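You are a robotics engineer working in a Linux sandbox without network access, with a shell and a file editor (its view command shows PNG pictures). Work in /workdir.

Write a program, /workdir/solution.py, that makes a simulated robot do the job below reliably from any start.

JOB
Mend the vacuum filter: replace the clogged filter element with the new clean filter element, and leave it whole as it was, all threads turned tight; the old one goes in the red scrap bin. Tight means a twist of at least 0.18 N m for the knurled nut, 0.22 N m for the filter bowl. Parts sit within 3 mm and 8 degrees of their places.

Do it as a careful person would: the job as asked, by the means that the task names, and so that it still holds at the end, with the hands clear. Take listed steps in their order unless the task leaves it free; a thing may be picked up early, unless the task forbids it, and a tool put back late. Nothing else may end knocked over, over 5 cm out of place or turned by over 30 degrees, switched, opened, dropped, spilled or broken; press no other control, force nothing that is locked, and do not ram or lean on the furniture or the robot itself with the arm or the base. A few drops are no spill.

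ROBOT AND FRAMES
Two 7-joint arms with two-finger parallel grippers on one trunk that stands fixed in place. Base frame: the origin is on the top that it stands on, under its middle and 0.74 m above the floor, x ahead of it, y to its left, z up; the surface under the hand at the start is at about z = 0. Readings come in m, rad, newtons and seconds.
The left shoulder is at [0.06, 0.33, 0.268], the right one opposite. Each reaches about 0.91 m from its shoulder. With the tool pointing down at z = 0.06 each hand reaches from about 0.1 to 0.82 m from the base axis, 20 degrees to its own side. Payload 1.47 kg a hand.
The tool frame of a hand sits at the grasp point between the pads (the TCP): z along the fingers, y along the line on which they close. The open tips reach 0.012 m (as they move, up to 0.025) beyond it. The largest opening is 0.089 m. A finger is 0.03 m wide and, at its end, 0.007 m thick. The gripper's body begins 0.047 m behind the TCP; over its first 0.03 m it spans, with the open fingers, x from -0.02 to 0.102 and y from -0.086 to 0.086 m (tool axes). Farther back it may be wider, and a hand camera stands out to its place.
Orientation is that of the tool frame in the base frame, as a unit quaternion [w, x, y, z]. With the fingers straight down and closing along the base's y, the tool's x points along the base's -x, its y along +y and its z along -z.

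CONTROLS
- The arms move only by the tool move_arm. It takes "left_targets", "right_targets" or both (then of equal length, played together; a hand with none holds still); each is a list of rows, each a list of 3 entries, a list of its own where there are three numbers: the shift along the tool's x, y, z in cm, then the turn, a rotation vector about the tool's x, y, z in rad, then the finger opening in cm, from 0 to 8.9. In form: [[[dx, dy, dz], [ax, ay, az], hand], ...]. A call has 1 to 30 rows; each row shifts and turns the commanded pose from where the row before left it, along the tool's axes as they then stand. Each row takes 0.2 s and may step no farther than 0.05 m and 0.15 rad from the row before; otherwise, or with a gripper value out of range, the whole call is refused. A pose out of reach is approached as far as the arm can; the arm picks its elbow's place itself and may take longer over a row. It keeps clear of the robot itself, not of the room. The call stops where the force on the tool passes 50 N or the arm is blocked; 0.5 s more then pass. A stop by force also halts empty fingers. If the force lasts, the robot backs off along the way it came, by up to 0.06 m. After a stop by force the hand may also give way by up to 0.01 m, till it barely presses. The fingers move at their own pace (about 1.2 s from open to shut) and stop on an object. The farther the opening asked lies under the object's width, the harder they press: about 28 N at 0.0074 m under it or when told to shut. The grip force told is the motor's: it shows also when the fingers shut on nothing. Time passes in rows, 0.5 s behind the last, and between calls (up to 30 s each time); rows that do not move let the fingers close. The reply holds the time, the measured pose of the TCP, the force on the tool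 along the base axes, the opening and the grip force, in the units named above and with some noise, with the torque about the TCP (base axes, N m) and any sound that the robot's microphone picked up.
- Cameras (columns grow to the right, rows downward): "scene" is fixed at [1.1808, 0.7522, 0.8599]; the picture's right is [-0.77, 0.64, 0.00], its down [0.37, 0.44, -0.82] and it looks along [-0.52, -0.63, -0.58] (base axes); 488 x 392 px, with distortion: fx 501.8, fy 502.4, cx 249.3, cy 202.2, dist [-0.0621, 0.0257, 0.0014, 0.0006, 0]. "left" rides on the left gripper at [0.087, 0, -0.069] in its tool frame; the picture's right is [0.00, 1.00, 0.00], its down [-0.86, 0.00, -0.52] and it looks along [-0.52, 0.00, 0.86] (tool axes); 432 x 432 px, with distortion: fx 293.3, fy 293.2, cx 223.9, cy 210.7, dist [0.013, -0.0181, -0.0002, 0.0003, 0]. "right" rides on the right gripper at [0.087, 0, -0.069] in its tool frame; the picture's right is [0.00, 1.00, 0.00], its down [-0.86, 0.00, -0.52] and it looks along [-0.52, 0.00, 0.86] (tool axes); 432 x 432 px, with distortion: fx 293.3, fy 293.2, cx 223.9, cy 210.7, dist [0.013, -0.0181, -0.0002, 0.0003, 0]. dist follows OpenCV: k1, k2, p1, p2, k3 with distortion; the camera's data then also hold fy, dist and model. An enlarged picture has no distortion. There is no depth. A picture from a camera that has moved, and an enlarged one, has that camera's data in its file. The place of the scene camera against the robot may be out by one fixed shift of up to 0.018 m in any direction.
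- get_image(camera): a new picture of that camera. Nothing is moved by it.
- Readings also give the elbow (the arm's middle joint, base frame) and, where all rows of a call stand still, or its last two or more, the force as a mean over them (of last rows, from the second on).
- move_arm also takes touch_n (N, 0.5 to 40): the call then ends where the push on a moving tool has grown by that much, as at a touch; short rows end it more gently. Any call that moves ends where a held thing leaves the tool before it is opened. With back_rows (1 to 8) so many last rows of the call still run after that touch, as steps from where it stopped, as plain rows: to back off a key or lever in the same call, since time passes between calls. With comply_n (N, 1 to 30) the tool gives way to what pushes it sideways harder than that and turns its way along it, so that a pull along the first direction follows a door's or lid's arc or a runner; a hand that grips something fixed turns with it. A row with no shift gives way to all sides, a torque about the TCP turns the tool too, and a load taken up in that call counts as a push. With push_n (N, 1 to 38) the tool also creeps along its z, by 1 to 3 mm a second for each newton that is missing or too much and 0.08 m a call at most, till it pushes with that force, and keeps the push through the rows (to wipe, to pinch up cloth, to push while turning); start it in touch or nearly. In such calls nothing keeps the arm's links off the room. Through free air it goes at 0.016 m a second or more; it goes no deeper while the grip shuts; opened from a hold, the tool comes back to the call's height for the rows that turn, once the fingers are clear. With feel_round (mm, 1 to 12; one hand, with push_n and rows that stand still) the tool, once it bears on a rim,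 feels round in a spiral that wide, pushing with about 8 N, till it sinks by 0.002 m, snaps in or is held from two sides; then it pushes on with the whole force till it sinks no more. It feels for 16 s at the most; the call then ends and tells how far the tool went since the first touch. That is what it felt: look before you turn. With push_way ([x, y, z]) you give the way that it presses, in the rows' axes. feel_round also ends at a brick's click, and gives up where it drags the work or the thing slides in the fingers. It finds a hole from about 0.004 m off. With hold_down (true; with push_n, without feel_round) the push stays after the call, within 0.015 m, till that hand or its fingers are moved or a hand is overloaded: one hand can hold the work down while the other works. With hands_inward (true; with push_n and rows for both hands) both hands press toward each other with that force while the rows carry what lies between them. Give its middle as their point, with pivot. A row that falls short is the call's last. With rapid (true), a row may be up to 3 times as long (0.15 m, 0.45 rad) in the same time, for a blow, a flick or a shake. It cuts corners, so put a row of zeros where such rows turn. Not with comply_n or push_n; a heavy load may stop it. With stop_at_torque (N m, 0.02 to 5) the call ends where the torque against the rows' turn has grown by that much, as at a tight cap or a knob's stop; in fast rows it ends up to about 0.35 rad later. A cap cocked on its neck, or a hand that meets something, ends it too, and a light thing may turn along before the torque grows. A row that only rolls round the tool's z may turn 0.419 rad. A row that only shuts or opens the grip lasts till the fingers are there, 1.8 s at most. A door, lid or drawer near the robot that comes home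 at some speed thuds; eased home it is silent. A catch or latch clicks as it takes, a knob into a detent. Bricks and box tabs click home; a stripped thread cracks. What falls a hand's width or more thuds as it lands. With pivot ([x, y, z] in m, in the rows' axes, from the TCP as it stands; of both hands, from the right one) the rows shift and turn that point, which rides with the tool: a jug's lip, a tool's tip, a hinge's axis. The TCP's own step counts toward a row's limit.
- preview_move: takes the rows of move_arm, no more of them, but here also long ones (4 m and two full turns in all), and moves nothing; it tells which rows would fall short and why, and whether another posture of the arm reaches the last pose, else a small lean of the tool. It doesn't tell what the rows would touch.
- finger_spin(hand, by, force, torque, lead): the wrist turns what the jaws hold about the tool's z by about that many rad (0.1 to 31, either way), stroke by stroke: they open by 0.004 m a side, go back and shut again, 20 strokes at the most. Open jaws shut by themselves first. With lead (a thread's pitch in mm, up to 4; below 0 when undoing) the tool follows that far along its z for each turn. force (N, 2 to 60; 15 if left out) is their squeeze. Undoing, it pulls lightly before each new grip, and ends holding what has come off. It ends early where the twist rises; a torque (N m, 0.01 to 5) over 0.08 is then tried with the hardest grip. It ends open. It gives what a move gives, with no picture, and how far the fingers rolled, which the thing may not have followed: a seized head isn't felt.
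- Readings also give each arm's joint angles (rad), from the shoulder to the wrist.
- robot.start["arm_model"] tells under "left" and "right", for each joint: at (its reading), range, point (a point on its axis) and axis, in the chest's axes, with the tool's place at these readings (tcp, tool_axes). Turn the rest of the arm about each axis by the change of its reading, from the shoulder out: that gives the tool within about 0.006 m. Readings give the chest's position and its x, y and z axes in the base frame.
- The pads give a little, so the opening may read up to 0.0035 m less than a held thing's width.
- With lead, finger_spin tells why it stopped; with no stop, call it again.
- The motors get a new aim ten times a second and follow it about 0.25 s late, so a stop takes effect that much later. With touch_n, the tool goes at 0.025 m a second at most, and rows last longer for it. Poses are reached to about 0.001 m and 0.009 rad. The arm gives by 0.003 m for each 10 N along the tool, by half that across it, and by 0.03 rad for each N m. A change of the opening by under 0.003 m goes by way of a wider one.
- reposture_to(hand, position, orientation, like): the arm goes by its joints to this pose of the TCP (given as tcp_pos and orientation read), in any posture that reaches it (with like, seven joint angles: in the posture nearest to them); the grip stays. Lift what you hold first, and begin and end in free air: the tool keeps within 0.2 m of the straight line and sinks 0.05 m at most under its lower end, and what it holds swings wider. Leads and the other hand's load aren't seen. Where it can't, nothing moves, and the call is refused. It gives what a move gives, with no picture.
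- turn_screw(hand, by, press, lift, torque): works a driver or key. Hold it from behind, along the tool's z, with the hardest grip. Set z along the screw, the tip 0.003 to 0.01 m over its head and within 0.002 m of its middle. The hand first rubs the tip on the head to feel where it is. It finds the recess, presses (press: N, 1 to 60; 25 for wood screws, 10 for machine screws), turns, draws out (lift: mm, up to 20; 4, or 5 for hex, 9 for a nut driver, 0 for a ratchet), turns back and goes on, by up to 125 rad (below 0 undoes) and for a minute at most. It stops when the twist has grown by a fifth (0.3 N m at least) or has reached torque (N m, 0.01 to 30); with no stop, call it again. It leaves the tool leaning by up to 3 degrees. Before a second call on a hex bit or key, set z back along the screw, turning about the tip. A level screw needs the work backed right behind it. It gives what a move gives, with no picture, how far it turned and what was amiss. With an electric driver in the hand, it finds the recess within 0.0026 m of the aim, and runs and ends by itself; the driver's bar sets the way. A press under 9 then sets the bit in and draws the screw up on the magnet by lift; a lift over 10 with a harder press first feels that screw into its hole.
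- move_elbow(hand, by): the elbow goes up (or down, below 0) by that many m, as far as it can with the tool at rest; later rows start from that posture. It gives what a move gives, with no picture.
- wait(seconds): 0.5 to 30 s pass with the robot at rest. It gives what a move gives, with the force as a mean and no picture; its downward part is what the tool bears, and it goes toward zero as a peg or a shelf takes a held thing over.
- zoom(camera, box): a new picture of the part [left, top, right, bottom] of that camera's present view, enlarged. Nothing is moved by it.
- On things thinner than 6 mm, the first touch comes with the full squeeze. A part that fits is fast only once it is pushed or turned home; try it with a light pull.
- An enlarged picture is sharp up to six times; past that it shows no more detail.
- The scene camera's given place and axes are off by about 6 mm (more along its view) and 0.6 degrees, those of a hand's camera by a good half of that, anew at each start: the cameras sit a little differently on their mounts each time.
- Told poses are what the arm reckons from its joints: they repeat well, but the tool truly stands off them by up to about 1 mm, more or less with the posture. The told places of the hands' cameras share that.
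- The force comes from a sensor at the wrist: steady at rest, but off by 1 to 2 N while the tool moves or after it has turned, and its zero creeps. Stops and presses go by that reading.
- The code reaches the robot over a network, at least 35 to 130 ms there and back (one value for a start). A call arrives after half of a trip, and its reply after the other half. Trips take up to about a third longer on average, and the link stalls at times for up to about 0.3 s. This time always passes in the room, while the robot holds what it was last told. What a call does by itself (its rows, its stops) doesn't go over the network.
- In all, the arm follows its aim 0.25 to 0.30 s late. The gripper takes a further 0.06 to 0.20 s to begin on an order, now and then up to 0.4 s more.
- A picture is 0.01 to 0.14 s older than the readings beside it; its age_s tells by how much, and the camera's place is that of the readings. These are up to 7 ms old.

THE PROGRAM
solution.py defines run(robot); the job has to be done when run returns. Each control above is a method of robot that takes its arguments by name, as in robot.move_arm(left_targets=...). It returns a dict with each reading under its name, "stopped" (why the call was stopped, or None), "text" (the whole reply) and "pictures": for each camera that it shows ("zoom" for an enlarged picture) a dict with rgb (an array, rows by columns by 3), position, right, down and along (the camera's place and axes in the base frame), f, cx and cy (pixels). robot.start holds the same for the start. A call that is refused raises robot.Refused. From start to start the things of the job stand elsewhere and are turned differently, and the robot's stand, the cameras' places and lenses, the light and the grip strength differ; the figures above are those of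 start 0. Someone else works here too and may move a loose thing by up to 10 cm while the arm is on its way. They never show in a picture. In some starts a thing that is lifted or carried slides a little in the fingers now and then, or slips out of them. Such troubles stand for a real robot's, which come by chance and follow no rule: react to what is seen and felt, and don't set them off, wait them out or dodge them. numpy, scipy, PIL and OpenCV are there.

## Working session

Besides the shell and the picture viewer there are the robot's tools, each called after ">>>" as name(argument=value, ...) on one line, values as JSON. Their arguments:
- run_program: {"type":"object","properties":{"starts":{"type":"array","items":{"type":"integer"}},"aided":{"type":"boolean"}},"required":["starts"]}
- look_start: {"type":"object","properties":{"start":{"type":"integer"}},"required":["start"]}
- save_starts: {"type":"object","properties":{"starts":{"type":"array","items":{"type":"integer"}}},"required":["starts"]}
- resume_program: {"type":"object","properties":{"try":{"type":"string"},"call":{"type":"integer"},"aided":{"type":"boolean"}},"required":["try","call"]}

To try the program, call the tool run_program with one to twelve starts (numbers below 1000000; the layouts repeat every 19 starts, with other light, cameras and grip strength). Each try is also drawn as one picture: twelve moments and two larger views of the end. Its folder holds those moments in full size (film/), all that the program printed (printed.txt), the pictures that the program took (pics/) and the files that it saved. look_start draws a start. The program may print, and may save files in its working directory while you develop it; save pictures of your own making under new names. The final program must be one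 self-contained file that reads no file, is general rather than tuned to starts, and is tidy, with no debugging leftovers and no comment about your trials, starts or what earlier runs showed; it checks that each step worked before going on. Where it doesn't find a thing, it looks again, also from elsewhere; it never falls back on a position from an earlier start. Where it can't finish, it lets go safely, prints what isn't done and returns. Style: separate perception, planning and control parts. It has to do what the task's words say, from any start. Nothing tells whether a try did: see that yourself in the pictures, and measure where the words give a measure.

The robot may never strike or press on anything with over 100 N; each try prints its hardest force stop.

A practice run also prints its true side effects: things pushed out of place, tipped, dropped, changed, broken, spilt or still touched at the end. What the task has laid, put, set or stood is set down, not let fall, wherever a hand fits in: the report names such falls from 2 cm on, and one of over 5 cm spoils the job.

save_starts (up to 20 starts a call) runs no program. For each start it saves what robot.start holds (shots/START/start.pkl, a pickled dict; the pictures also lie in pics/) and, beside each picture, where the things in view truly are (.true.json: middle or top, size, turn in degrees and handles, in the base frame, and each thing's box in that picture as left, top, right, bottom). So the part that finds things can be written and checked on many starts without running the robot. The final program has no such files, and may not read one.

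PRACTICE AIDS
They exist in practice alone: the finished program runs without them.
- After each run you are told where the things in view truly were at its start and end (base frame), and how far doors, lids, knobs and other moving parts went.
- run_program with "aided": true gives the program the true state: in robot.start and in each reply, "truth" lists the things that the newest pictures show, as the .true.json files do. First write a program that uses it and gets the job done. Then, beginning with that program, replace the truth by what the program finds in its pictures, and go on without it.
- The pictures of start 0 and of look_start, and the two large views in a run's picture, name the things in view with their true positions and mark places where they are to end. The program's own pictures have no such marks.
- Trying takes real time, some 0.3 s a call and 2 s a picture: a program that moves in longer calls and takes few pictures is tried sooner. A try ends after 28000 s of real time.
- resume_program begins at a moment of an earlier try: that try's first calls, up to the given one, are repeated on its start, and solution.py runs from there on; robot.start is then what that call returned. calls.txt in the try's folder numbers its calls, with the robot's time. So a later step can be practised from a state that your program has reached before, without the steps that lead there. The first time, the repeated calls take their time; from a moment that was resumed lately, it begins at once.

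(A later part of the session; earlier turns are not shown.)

View /workdir/dev/m.png

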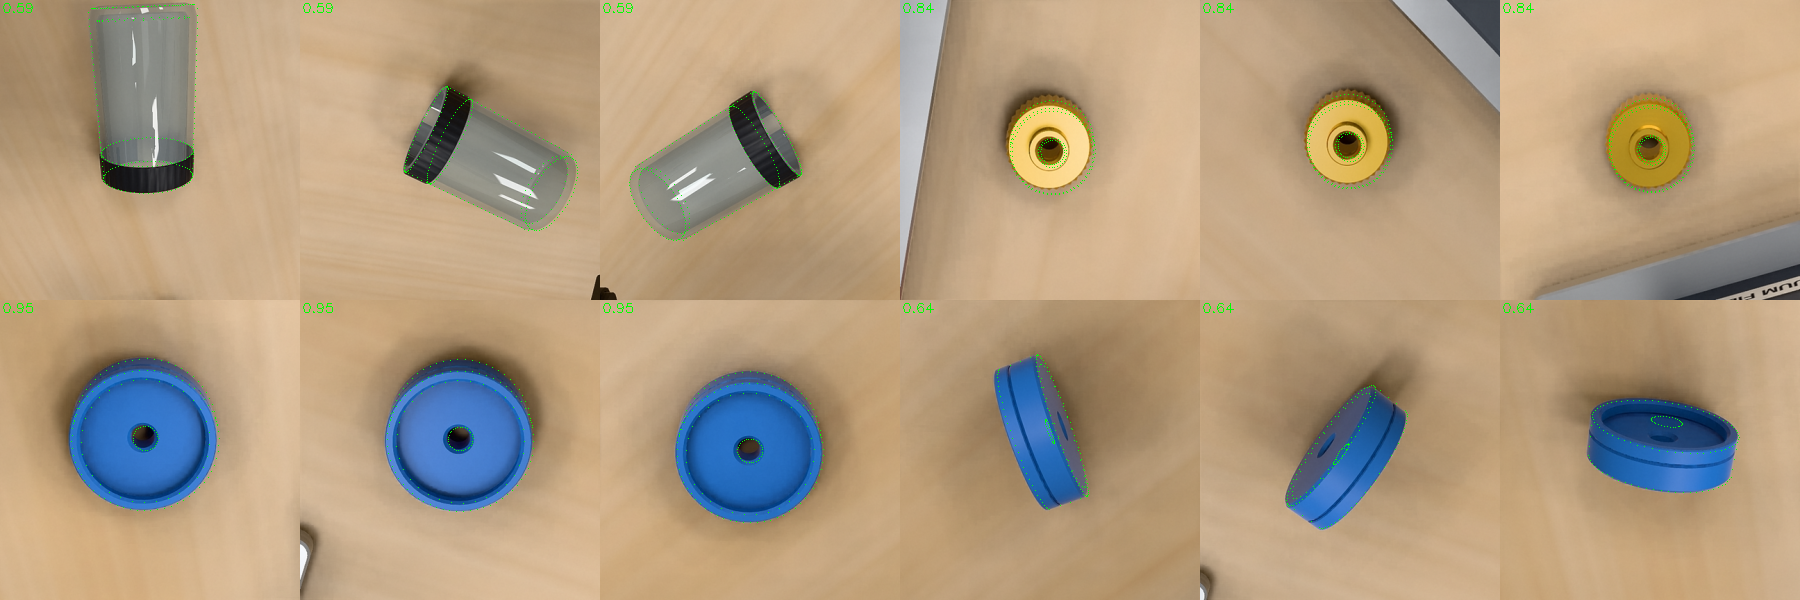

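```bash
cd /workdir; ls; wc -l src/*; cat src/00_head.py src/05_shapes.py
```

```text
__pycache__
dev
pics
runs
shots
solution.py
src
start0
   58 src/00_head.py
  153 src/05_shapes.py
  148 src/10_coarse.py
  186 src/12_fine.py
  324 src/20_planning.py
  176 src/30_control.py
  526 src/40_job.py
 1571 total
"""Mend the vacuum filter: bowl, nut and cap off, elements changed, all put back and turned tight.

The file has four parts: the shapes of things, perception, planning and control.
Lengths are in metres and angles in radians, in the base frame unless said otherwise.
"""
from contextlib import suppress
from dataclasses import dataclass, replace
from functools import cached_property, partial
from itertools import chain, combinations, product

import cv2
import numpy as np
from scipy import ndimage
from scipy.spatial.transform import Rotation

UP = np.array([0.0, 0.0, 1.0])


def at(point, z):
    """The point at height z over or under the given one."""
    return np.array([point[0], point[1], z], float)


def unit(v):
    return v / np.maximum(np.linalg.norm(v, axis=-1, keepdims=True), 1e-12)


def heading(angle):
    return np.stack([np.cos(angle), np.sin(angle), np.zeros_like(angle)], -1)


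def about_z(angle):
    return Rotation.from_rotvec(angle * UP).as_matrix()


def wrapped(angle):
    return (angle + np.pi) % (2 * np.pi) - np.pi


def apart(a, b):
    """Level distance between points."""
    return np.linalg.norm(np.asarray(a)[..., :2] - np.asarray(b)[..., :2], axis=-1)


def grid(centre, reach, step):
    """A square of points on the table, indexed by x, then y."""
    ticks = np.arange(-round(reach / step), round(reach / step) + 1) * step
    x, y = np.meshgrid(centre[0] + ticks, centre[1] + ticks, indexing="ij")
    return np.stack([x, y, np.zeros_like(x)], -1)


def best_first(options):
    """Pairs of a merit and a choice, sorted."""
    return sorted(options, key=lambda option: -option[0])


def best_of(options):
    return best_first(options)[0]

# ======================================================================== shapes

@dataclass(frozen=True)
class Part:
    """A round part of the filter. Heights on it count from its foot."""
    name: str
    colour: str
    radius: float
    height: float
    seat: float         # height of its foot over the table when it is fitted
    hold: float         # height on it for the middle of the pads
    rings: tuple        # circular edges: radius, height, side that shows all of it (0: both), is it an outer one
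    faces: tuple        # circles on which its colour shows: radius, height
    pitch: float = 0.0
    travel: float = 0.0  # length of its thread
    tight: float = 0.0   # least twist in N m
    reversible: bool = False
    pale: tuple = (0.0, 1.0)    # least and greatest share of its mantle that looks pale
    clear_match: float = 0.8    # share of its edges that shows in a good picture


BOWL = Part("filter bowl", "drab", 0.0278, 0.092, 0.042, 0.07,
            rings=((0.0278, 0.0, 0, True), (0.0278, 0.0159, 0, True),
                   (0.0261, 0.0908, 0, True), (0.0239, 0.0853, 0, False)),
            faces=((0.02, 0.005), (0.02, 0.05), (0.02, 0.09)), pitch=0.002, travel=0.006, tight=0.22, clear_match=0.6)
NUT = Part("knurled nut", "gold", 0.0126, 0.016, 0.106, 0.0135,
           rings=((0.012, 0.016, 1, True), (0.0126, 0.015, 1, True), (0.0126, 0.0048, -1, True),
                  (0.0042, 0.016, 1, False), (0.0035, 0.015, 1, False), (0.004, 0.0, -1, False)),
           faces=((0.007, 0.016), (0.011, 0.016)), pitch=0.001, travel=0.0055, tight=0.18)
CAP = Part("baffle cap", "blue", 0.02035, 0.012, 0.094, 0.0135,
           rings=((0.02035, 0.011, 1, True), (0.02035, 0.0, -1, True), (0.0043, 0.012, 1, False),
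                  (0.0178, 0.0, -1, False), (0.0035, 0.004, -1, False)),
           faces=((0.009, 0.012), (0.018, 0.012)))
NEW = Part("clean element", "drab", 0.01705, 0.056, 0.042, 0.045,
           rings=((0.01705, 0.056, 1, True), (0.01705, 0.0, -1, True),
                  (0.0077, 0.056, 1, False), (0.0077, 0.0, -1, False)),
           faces=((0.01, 0.056), (0.015, 0.056)), reversible=True, pale=(0.12, 1.0))
OLD = replace(NEW, name="clogged element", pale=(0.0, 0.3))

STUD_TOP = 0.113
BIN_RIM, BIN_FLOOR = 0.075, 0.003
BIN_OUTSIDE, BIN_INSIDE = (0.051, -0.085, 0.085), (0.037, -0.047, 0.071)   # half width, front, back
BIN_OUTLINES = {0.0: (0.041, -0.047, 0.075), 0.04: (0.046, -0.083, 0.079), 0.073: (0.05, -0.05, 0.084)}

SHOULDERS = {"left": np.array([0.06, 0.33, 0.268]), "right": np.array([0.06, -0.33, 0.268])}
OTHER = {"left": "right", "right": "left"}
WIDE_OPEN = 0.089
PAD, TIP = 0.013, 0.025     # middle of the pads and end of the fingers, beyond the TCP


def outside_box(points, box):
    """Signed level distance of points, given in the bin's axes, from one of its rectangles."""
    width, front, back = box
    return np.max([abs(points[..., 0]) - width, front - points[..., 1], points[..., 1] - back], 0)


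def hand_balls(gap):
    """Balls (x, y, z, radius) in the tool frame that fill the hand."""
    balls = [(0.08, 0, -0.078, 0.03), (0.04, 0, -0.085, 0.025), (0, 0, -0.07, 0.024),
             (0, 0, -0.12, 0.048), (-0.01, 0, -0.18, 0.055), (0, 0, -0.26, 0.07)]
    for side in (1, -1):
        balls += [(x, side * (gap / 2 + out), z, 0.007)
                  for x in (-0.009, 0.009) for out, z in ((0.002, 0.018), (0.005, 0.003), (0.009, -0.012))]
        balls += [(0, side * (gap / 2 + 0.012), -0.035, 0.017), (0, side * (gap / 2 + 0.024), -0.067, 0.02)]
    return np.array(balls)


def finger_depth(tilt):
    """How far the fingers reach below the TCP."""
    return TIP * np.cos(tilt) + 0.015 * abs(np.sin(tilt))


def finger_corners(gap):
    """Corners, in the tool frame, of a hull round each finger."""
    sides = ((gap / 2 - 0.005, TIP), (gap / 2 + 0.014, TIP), (gap / 2 - 0.005, -0.03), (gap / 2 + 0.055, -0.03))
    return np.array([[(x, side * y, z) for x in (-0.021, 0.021) for y, z in sides] for side in (1, -1)])


@dataclass(frozen=True, eq=False)
class Lie:
    """How a part lies: its foot, and the direction from there to its top."""
    foot: np.ndarray
    axis: np.ndarray

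    def point(self, height):
        return self.foot + height * self.axis

    def circle(self, count):
        """Unit vectors round the axis."""
        u = unit(np.cross(self.axis, np.eye(3)[np.argmin(abs(self.axis))]))
        angle = np.arange(count)[:, None] * 2 * np.pi / count
        return np.cos(angle) * u + np.sin(angle) * np.cross(self.axis, u)

    def skin(self, part, margin=0.0):
        """Points on the part's mantle, or that far outside it."""
        heights = np.linspace(-margin, part.height + margin, 3)
        return np.concatenate([self.point(height) + (part.radius + margin) * self.circle(12) for height in heights])

    def middle(self, part):
        return self.point(part.height / 2)

    def bottom(self, part):
        """Height of the part's lowest point."""
        return self.middle(part)[2] - abs(self.axis[2]) * part.height / 2 - np.hypot(*self.axis[:2]) * part.radius

    def moved(self, shift):
        return Lie(self.foot + shift, self.axis)


def lie_about(part, middle, axis):
    return Lie(middle - axis * part.height / 2, axis)


@dataclass(frozen=True, eq=False)
class Pose:
    """A pose of the tool: its camera is on the side given by yaw, and tilt swings the fingers that way."""
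    pos: np.ndarray
    yaw: float
    tilt: float = 0.0

    @cached_property
    def axes(self):
        x = np.cos(self.tilt) * heading(self.yaw) + np.sin(self.tilt) * UP
        z = np.sin(self.tilt) * heading(self.yaw) - np.cos(self.tilt) * UP
        return np.column_stack([x, np.cross(z, x), z])

    def at(self, z):
        return replace(self, pos=at(self.pos, z))

    def moved(self, shift):
        return replace(self, pos=self.pos + shift)

    def screwed(self, centre, angle, rise):
        """Turned anticlockwise about the upright line through the centre, and raised."""
        return Pose(centre + about_z(angle) @ (self.pos - centre) + rise * UP, self.yaw + angle, self.tilt)

    def steps_to(self, other, step=0.04):
        """Poses along the way to the other one, each within one row of the last."""
        way, turn = np.linalg.norm(other.pos - self.pos), abs(other.yaw - self.yaw) + abs(other.tilt - self.tilt)
        count = max(way / step, turn / 0.145)
        if self.tilt == other.tilt == 0:    # rows that barely shift may roll faster
            count = min(count, max(way / 0.00095, turn / 0.416))
        count = max(int(np.ceil(count)), 1)
        return [Pose(self.pos + s * (other.pos - self.pos), self.yaw + s * (other.yaw - self.yaw),
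                     self.tilt + s * (other.tilt - self.tilt)) for s in np.arange(1, count + 1) / count]


def pose_with(tool_point, place, yaw, tilt=0.0):
    """The pose that brings a point of the tool frame to a place."""
    pose = Pose(place, yaw, tilt)
    return pose.moved(-pose.axes @ tool_point)
```

```bash
cd /workdir; cat src/10_coarse.py src/12_fine.py
```

```text
# ======================================================================== perception

class View:
    """A picture with its camera, and its pixels sorted by colour against the wooden table."""

    def __init__(self, picture, shift=0.0, hidden=()):
        self.rgb = np.asarray(picture["rgb"])
        self.eye = np.array(picture["position"]) + shift
        self.axes = np.array([picture[k] for k in ("right", "down", "along")], float)
        self.focal = np.array([picture["f"], picture.get("fy", picture["f"])])
        self.middle = np.array([picture["cx"], picture["cy"]])
        self.dist = picture.get("dist")
        self.clear = np.ones(self.rgb.shape[:2], np.uint8)
        for corners in hidden:
            cv2.fillConvexPoly(self.clear, cv2.convexHull(self.project(corners)[0].astype(np.int32)), 0)

    def project(self, points):
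        """Pixels and depths of points."""
        local = (points - self.eye) @ self.axes.T
        depth = np.maximum(local[..., 2], 1e-3)
        flat = local[..., :2] / depth[..., None]
        if self.dist is not None:
            r2 = np.minimum((flat ** 2).sum(-1, keepdims=True), 1.3)
            flat = flat * (1 + self.dist[0] * r2 + self.dist[1] * r2 ** 2)
        return flat * self.focal + self.middle, depth

    def shows(self, colour, points):
        """Whether each point is in sight and has that colour."""
        height, width = self.clear.shape
        u, v = np.moveaxis(np.rint(self.project(points)[0]).astype(int), -1, 0)
        inside = (u >= 0) & (u < width) & (v >= 0) & (v < height)
        u, v = np.clip(u, 0, width - 1), np.clip(v, 0, height - 1)
        return self.colours[colour][v, u] & inside & (self.clear[v, u] > 0)

    @cached_property
    def colours(self):
        rgb = cv2.GaussianBlur(self.rgb.astype(np.float32), (0, 0), 0.8)
        r, g, b = np.moveaxis(np.log(rgb + 12), -1, 0)
        warm = r - b
        yellow = 2 * g - r - b - 0.3 * (warm - 0.2)
        light = rgb.mean(-1)
        woody = (warm > 0.2) & (warm < 0.6) & (abs(yellow) < 0.07) & (light > 70)
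        wood_warm, wood_light = 0.35, 170.0
        if woody.mean() > 0.04:
            wood_warm, wood_light = np.median(warm[woody]), np.median(light[woody])
            yellow = yellow - np.median(yellow[woody])
        red = (yellow < -0.22) & (warm > 0) & (rgb[..., 0] > 0.25 * wood_light)
        blue = (warm < wood_warm - 0.75) & (rgb[..., 2] > 0.5 * wood_light)
        dark = (light < 0.45 * wood_light) & ~red & ~blue
        wood = (warm > 0.65 * wood_warm - 0.02) & (warm < wood_warm + 0.35) & (abs(yellow + 0.02) < 0.08) & ~dark
        gold = (yellow > 0.08) & (warm > 0.45 * wood_warm) & (rgb[..., 0] > 0.45 * wood_light)
        return {"any": np.ones_like(red), "wood": wood, "red": red, "blue": blue, "dark": dark, "gold": gold,
                "ground": wood | red, "drab": ~(wood | red | blue | gold), "pale": rgb[..., 2] > 0.27 * wood_light}

    def share(self, colour, points, radius):
        """How much of a square of that half width round each point has the colour."""
        pixels, depth = self.project(points)
        half = (radius * self.focal[0] / depth)[..., None]
        size = self.clear.shape[::-1]
        u0, v0 = np.moveaxis(np.clip(np.rint(pixels - half), 0, size).astype(int), -1, 0)
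        u1, v1 = np.moveaxis(np.clip(np.rint(pixels + half) + 1, 0, size).astype(int), -1, 0)
        hits, seen = (t[v1, u1] - t[v0, u1] - t[v1, u0] + t[v0, u0]
                      for t in (cv2.integral(self.colours[colour] * self.clear), cv2.integral(self.clear)))
        return hits / np.maximum(seen, 1)

    def spot(self, colour, points, radius):
        """How much each point looks like the middle of a lone spot of that colour and radius."""
        return self.share(colour, points, 0.7 * radius) - self.share(colour, points, 2.4 * radius)


def agreed(views, points, score):
    """The mean score over the views that show each point; few views count for less."""
    seen = [view.shows("any", points) for view in views]
    return sum(s * score(view) for s, view in zip(seen, views)) / (sum(seen) + 1.0)


def peaks(points, score, least, count):
    """The best separate maxima of a score."""
    found = []
    while len(found) < count and score.max() > least:
        found.append(points[np.unravel_index(score.argmax(), score.shape)])
        score = np.where(apart(points, found[-1]) < 0.03, least, score)
    return found


def bare_table(views, points):
    """Where some view sees wood on a grid of points."""
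    return ndimage.binary_opening(np.any([view.shows("wood", points) for view in views], 0), np.ones((3, 3)))


def table_top(bare):
    """The hull of the largest patch of bare table; walls are outside it."""
    patches, _ = ndimage.label(bare)
    largest = np.argwhere(patches == np.bincount(patches[bare]).argmax())
    return cv2.fillConvexPoly(np.zeros(bare.shape, np.uint8), cv2.convexHull(largest[:, ::-1].astype(np.int32)), 1)


def find_filter(views):
    """Likely places of the filter: a gold nut on a blue cap over a dark body, with bare table around."""
    points = grid((0.35, 0.0), 0.7, 0.005)
    look = agreed(views, points + 0.11 * UP, lambda view: (
        view.spot("gold", points + (NUT.seat + NUT.height) * UP, NUT.radius)
        + view.share("blue", points + 0.1 * UP, 0.02) - view.share("blue", points + 0.1 * UP, 0.05)
        + 0.5 * view.share("dark", points + 0.035 * UP, 0.03)))
    bare = bare_table(views, points).astype(float)
    island = ndimage.uniform_filter(bare, 41) - 2 * ndimage.uniform_filter(bare, 11)
    return peaks(points, look * np.clip(island / 0.45, 0.3, 1), 0.12, 3)


def find_loose(views, part, middles):
    """A score for the part standing or lying on the table with its middle at each point."""
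    return agreed(views, middles, lambda view: view.spot(part.colour, middles, part.radius)
                  * np.minimum(1, 0.2 + 2 * view.share("ground", middles, 2.5 * part.radius)))


def find_bin(views):
    """Middle and yaw of the scrap bin, or None: its outlines lie on red, with no red just beyond."""
    points = grid((0.35, 0.0), 0.8, 0.01)
    red = agreed(views, points, lambda view: view.spot("red", points + 0.035 * UP, 0.06)
                 * view.share("red", points + 0.005 * UP, 0.02))
    best, found = 0.17, None
    step, margin = 0.002, 55
    for rough in peaks(points, red, 0.08, 2):
        near = grid(rough, 0.17, step)
        layers = {z: agreed(views, near + z * UP, lambda view: 1.0 * view.shows("red", near + z * UP)
                            - view.shows("wood", near + z * UP)).astype(np.float32) for z in BIN_OUTLINES}
        for yaw in np.arange(0, 2 * np.pi, np.radians(4)):
            local = grid((0, 0), margin * step, step) @ about_z(yaw)
            fit = 0
            for z, outline in BIN_OUTLINES.items():
                outside = outside_box(local, outline)
                stencil = np.exp(-(outside / 0.008) ** 2) * np.where(outside < 0, 1.0, -0.6)
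                stencil = (stencil / stencil[stencil > 0].sum()).astype(np.float32)
                fit = fit + cv2.matchTemplate(layers[z], stencil, cv2.TM_CCORR) / len(layers)
            i, j = np.unravel_index(fit.argmax(), fit.shape)
            if fit[i, j] > best:
                best, found = fit[i, j], (near[i + margin, j + margin], yaw)
    return found


def bin_is_there(view, scrap_bin):
    """Whether the view shows red all over the place of the bin, as far as that is in sight."""
    middle, yaw = scrap_bin
    local = grid((0, 0), 0.08, 0.005)
    floor = local[outside_box(local, BIN_INSIDE) < -0.005] @ about_z(yaw).T + middle
    points = np.concatenate([floor, floor + 0.04 * UP])
    return view.shows("red", points).sum() > 4 * view.shows("wood", points).sum()


def part_edges(part, lie, eye):
    """Points on the part's visible edges, and the directions across them as the eye sees them."""
    points, tangents = [], []
    for radius, height, side, outer in part.rings:
        out = lie.circle(64 if outer else 32)
        ring = lie.point(height) + radius * out
        whole = side * ((eye - lie.point(height)) @ lie.axis) >= 0
        shown = whole | (outer & (((eye - ring) * out).sum(1) > 0))
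        points.append(ring[shown])
        tangents.append(np.cross(lie.axis, out[shown]))
    toward = np.cross(np.cross(lie.axis, eye - lie.foot), lie.axis)
    cos = part.radius / np.linalg.norm(toward)
    if cos < 0.9:
        ends = [ring[1] for ring in part.rings if ring[3]]
        heights = np.arange(min(ends) + 0.002, max(ends) - 0.001, 0.003)[:, None]
        for sin in np.sqrt(1 - cos ** 2) * np.array([1, -1]):
            out = cos * unit(toward) + sin * np.cross(lie.axis, unit(toward))
            points.append(lie.point(heights) + part.radius * out)
            tangents.append(np.tile(lie.axis, (len(heights), 1)))
    points = np.concatenate(points)
    return points, unit(np.cross(np.concatenate(tangents), points - eye))


class Edges:
    """The edges in an enlarged view of a part."""

    def __init__(self, view, part, near, blur=0.0005):
        self.view, self.part = view, part
        self.pixel = float(view.project(near)[1]) / view.focal[0]
        rgb = view.rgb.astype(np.float32) / 130
        grey = rgb.mean(-1, keepdims=True)
        tones = grey + 2 * (rgb - grey)
        self.sharp = cv2.GaussianBlur(tones, (0, 0), 1.0)
        soft = cv2.GaussianBlur(tones, (0, 0), max(1.0, blur / self.pixel))
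        pixels = np.stack(np.meshgrid(*map(np.arange, rgb.shape[1::-1])), -1)
        steps = []
        for way in 1.6 * blur / self.pixel * heading(np.arange(8) * np.pi / 8)[:, :2]:
            steps.append(np.linalg.norm(sample(soft, pixels + way) - sample(soft, pixels - way), axis=-1))
        self.contrast = np.array(steps) / (np.array(steps) + 0.2)    # across each of eight directions

    def pixels(self, points, shifts):
        """Flat pixel numbers of the points, a row for each shift."""
        view = self.view
        height, width = view.clear.shape
        lens = np.c_[view.axes[:2].T * view.focal + np.outer(view.axes[2], view.middle + 0.5), view.axes[2]]
        u, v, depth = np.float32((points - view.eye) @ lens).T[:, None] + np.float32(shifts @ lens).T[..., None]
        return np.int32(np.clip(v / depth, 0, height - 1)) * width + np.int32(np.clip(u / depth, 0, width - 1))

    def coloured(self, lie, shifts):
        faces = np.concatenate([lie.point(h) + r * lie.circle(16) for r, h in self.part.faces])
        return self.view.colours[self.part.colour].take(self.pixels(faces, shifts)).mean(1)

    def paleness(self, lie):
        """The pale share of the mantle's side that faces the camera."""
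        out = lie.circle(48)
        out = out[np.argsort(out @ (lie.foot - self.view.eye))[:9]]
        mantle = np.concatenate([lie.point(h) + self.part.radius * out for h in np.linspace(0.2, 0.8, 7) * self.part.height])
        return self.view.shows("pale", mantle).mean()

    def agreement(self, lie, shifts):
        """How well edges and colour agree with the lie, moved by each shift."""
        points, across = part_edges(self.part, lie, self.view.eye)
        du, dv = (self.view.project(points + 1e-4 * across)[0] - self.view.project(points)[0]).T
        layer = np.int32(np.rint(np.arctan2(dv, du) * 8 / np.pi)) % 8 * self.contrast[0].size
        return self.contrast.take(self.pixels(points, shifts) + layer).mean(1) + 0.25 * self.coloured(lie, shifts)

    def nearest(self, points, across, reach):
        """For each point the offset of the likeliest edge within reach, and its strength from 0 to 1."""
        half = int(np.ceil(reach / self.pixel)) + 2
        ticks = np.arange(-half, half + 1) * self.pixel
        line = sample(self.sharp, self.view.project(points[:, None] + ticks[:, None] * across[:, None])[0])
        step = np.linalg.norm(line[:, 2:] - line[:, :-2], axis=-1)
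        before, here, after = step[:, :-2], step[:, 1:-1], step[:, 2:]
        crest = here * ((here >= before) & (here > after))
        best = np.arange(len(points)), (crest / (crest + 0.3) * np.exp(-(ticks[2:-2] / reach) ** 2)).argmax(1)
        between = 0.5 * (after - before)[best] / np.maximum((2 * here - before - after)[best], 1e-4)
        strength = crest[best] ** 2 / (crest[best] ** 2 + 0.06 ** 2)
        return ticks[2:-2][best[1]] + np.clip(between, -1, 1) * self.pixel, strength


def sample(image, pixels):
    return cv2.remap(image, np.float32(pixels), None, cv2.INTER_LINEAR, borderMode=cv2.BORDER_REPLICATE)


def search(pictures, lie, shifts):
    """The best agreement of the pictures with the lie, moved by one of the shifts, and the lie moved so."""
    score = np.mean([edges.agreement(lie, shifts) for edges in pictures], 0)
    return score.max(), lie.moved(shifts[score.argmax()])


FIXED, FREE = 1e-5, 1.0


def refine(pictures, lie, expected, slack, frame=np.eye(3)):
    """A match from 0 to 1, and the lie fitted to the edges.

    slack tells how far it may shift along, then turn about, the frame's axes from the expected lie.
    Of several pictures, each may be a little out of place.
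    """
    part, count = pictures[0].part, len(pictures)
    slack = np.r_[slack, [0.001 if count > 1 else FIXED] * 3 * count]
    spring = np.kron(np.eye(2 + count), frame.T) * (0.001 / slack)[:, None]
    errors = np.zeros((count, 3))
    for reach in (0.003, 0.002, 0.0015, 0.0012, 0.001, 0.0008, 0.0008, 0.0008)[count == 1:]:
        found = []
        for edges, error, own in zip(pictures, errors, np.eye(count)):
            points, across = part_edges(part, lie.moved(error), edges.view.eye)
            found.append((np.hstack([across, np.cross(points - lie.middle(part), across), np.kron(own, across)]),
                          *edges.nearest(points, across, reach)))
        rows, offset, strength = map(np.concatenate, zip(*found))
        back = np.r_[expected.middle(part) - lie.middle(part), np.cross(lie.axis, expected.axis), -errors.ravel()]
        change = np.zeros(len(slack))
        for _ in range(3):
            weight = np.sqrt(strength / (1 + ((offset - rows @ change) / (0.3 * reach)) ** 2))
            change = np.linalg.lstsq(np.vstack([rows * weight[:, None], spring]),
                                     np.r_[offset * weight, spring @ back], rcond=None)[0]
        lie = lie_about(part, lie.middle(part) + change[:3], Rotation.from_rotvec(change[3:6]).apply(lie.axis))
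        errors += change[6:].reshape(count, 3)
    coloured = np.mean([edges.coloured(lie, error[None]) for edges, error in zip(pictures, errors)])
    return np.mean(strength * (abs(offset) < 0.0005)) * (0.5 + 0.5 * coloured), lie


def fit_near(view, part, guess, reach, unsure=0.0):
    """Match and lie of a part that lies much as guessed, within reach of that place; its height may be unsure."""
    pictures = [Edges(view, part, guess.middle(part))]
    shifts = grid((0, 0), reach, 0.001).reshape(-1, 3)
    if unsure:
        ray = unit(guess.middle(part) - view.eye)
        shifts = np.concatenate([shifts @ view.axes + depth * ray for depth in (-unsure, 0, unsure)])
    slack = [FREE, FREE, max(unsure, FIXED), FIXED, FIXED, 0.05]
    return refine(pictures, search(pictures, guess, shifts)[1], guess, slack)


def fit_on_stud(view, part, stud):
    """Match and lie of a part that sits at some height on the filter."""
    guess = Lie(at(stud, part.seat), UP)
    pictures = [Edges(view, part, guess.point(part.height))]
    shifts = np.array(list(product((-0.001, 0, 0.001), (-0.001, 0, 0.001), np.arange(-0.001, 0.016, 0.0007))))
    play = FIXED if part.pitch else 0.002
    return refine(pictures, search(pictures, guess, shifts)[1], guess, [play, play, FREE, FIXED, FIXED, FIXED])


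def fit_held(view, part, expected, tool_axes):
    """Match and lie of a part between the fingers, where it may have slid or swung."""
    pictures = [Edges(view, part, expected.point(part.height))]
    ticks = np.arange(-0.012, 0.0121, 0.001)
    shifts = np.array([(x, 0, z) for x, z in product(ticks, ticks + 0.005)]) @ tool_axes.T
    slack = [0.003, 0.001, 0.003, FIXED, FIXED, FIXED]
    straight = refine(pictures, search(pictures, expected, shifts)[1], expected, slack, tool_axes)
    slack[4], fits = FREE, [straight]
    for swing in (0.0, -0.15, 0.15, -0.35, 0.35):
        axis = Rotation.from_rotvec(swing * tool_axes[:, 1]).apply(expected.axis)
        _, guess = search(pictures, Lie(expected.point(part.hold) - part.hold * axis, axis), shifts)
        match, lie = refine(pictures, guess, guess, slack, tool_axes)
        if match > straight[0] + 0.05 and lie.axis @ expected.axis < np.cos(0.035):
            fits.append((match, lie))
    return best_of(fits)


def fit_anyhow(views, part, middle, floor):
    """Match and lie of a part near that middle: on a floor of that height on an end or its side, or else anyhow."""
    pictures = [Edges(view, part, middle, 0.0009) for view in views]
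    level = grid((0, 0), 0.012 + 0.2 * part.height, 0.002).reshape(-1, 3)
    spacing = 0.005 / max(part.radius, part.height / 2)

    def guesses(lean, heights):
        """The best few lies with that lean, on the floor or with the middle at one of the heights."""
        found = []
        for way in np.linspace(0, 2 * np.pi, int(2 * np.pi * np.sin(lean) / spacing) + 1, endpoint=False):
            lie = lie_about(part, at(middle, 0), np.sin(lean) * heading(way) + np.cos(lean) * UP)
            rises = np.unique(np.maximum([0, *heights], floor - lie.bottom(part)))
            found.append(search(pictures, lie, np.concatenate([level + z * UP for z in rises])))
        return best_first(found)[:3]

    match, lie = best_of(refine(pictures, guess, guess, [FREE, FREE, FIXED, FIXED, FIXED, FREE])
                         for lean in (0, np.pi / 2, np.pi) for _, guess in guesses(lean, []))
    if match < part.clear_match:
        leans = np.linspace(0, np.pi, 2 * round(np.pi / 2 / spacing) + 1)
        found = [guess for lean in leans[leans < (1.6 if part.reversible else 3.2)]
                 for guess in guesses(lean, middle[2] + np.linspace(-0.014, 0.014, 5))]
        askew = best_of(refine(pictures, guess, guess, [FREE] * 6) for _, guess in best_first(found)[:20])
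        if askew[0] > match + 0.06:
            match, lie = askew
    return match * (part.pale[0] <= np.mean([edges.paleness(lie) for edges in pictures]) <= part.pale[1]), lie
```

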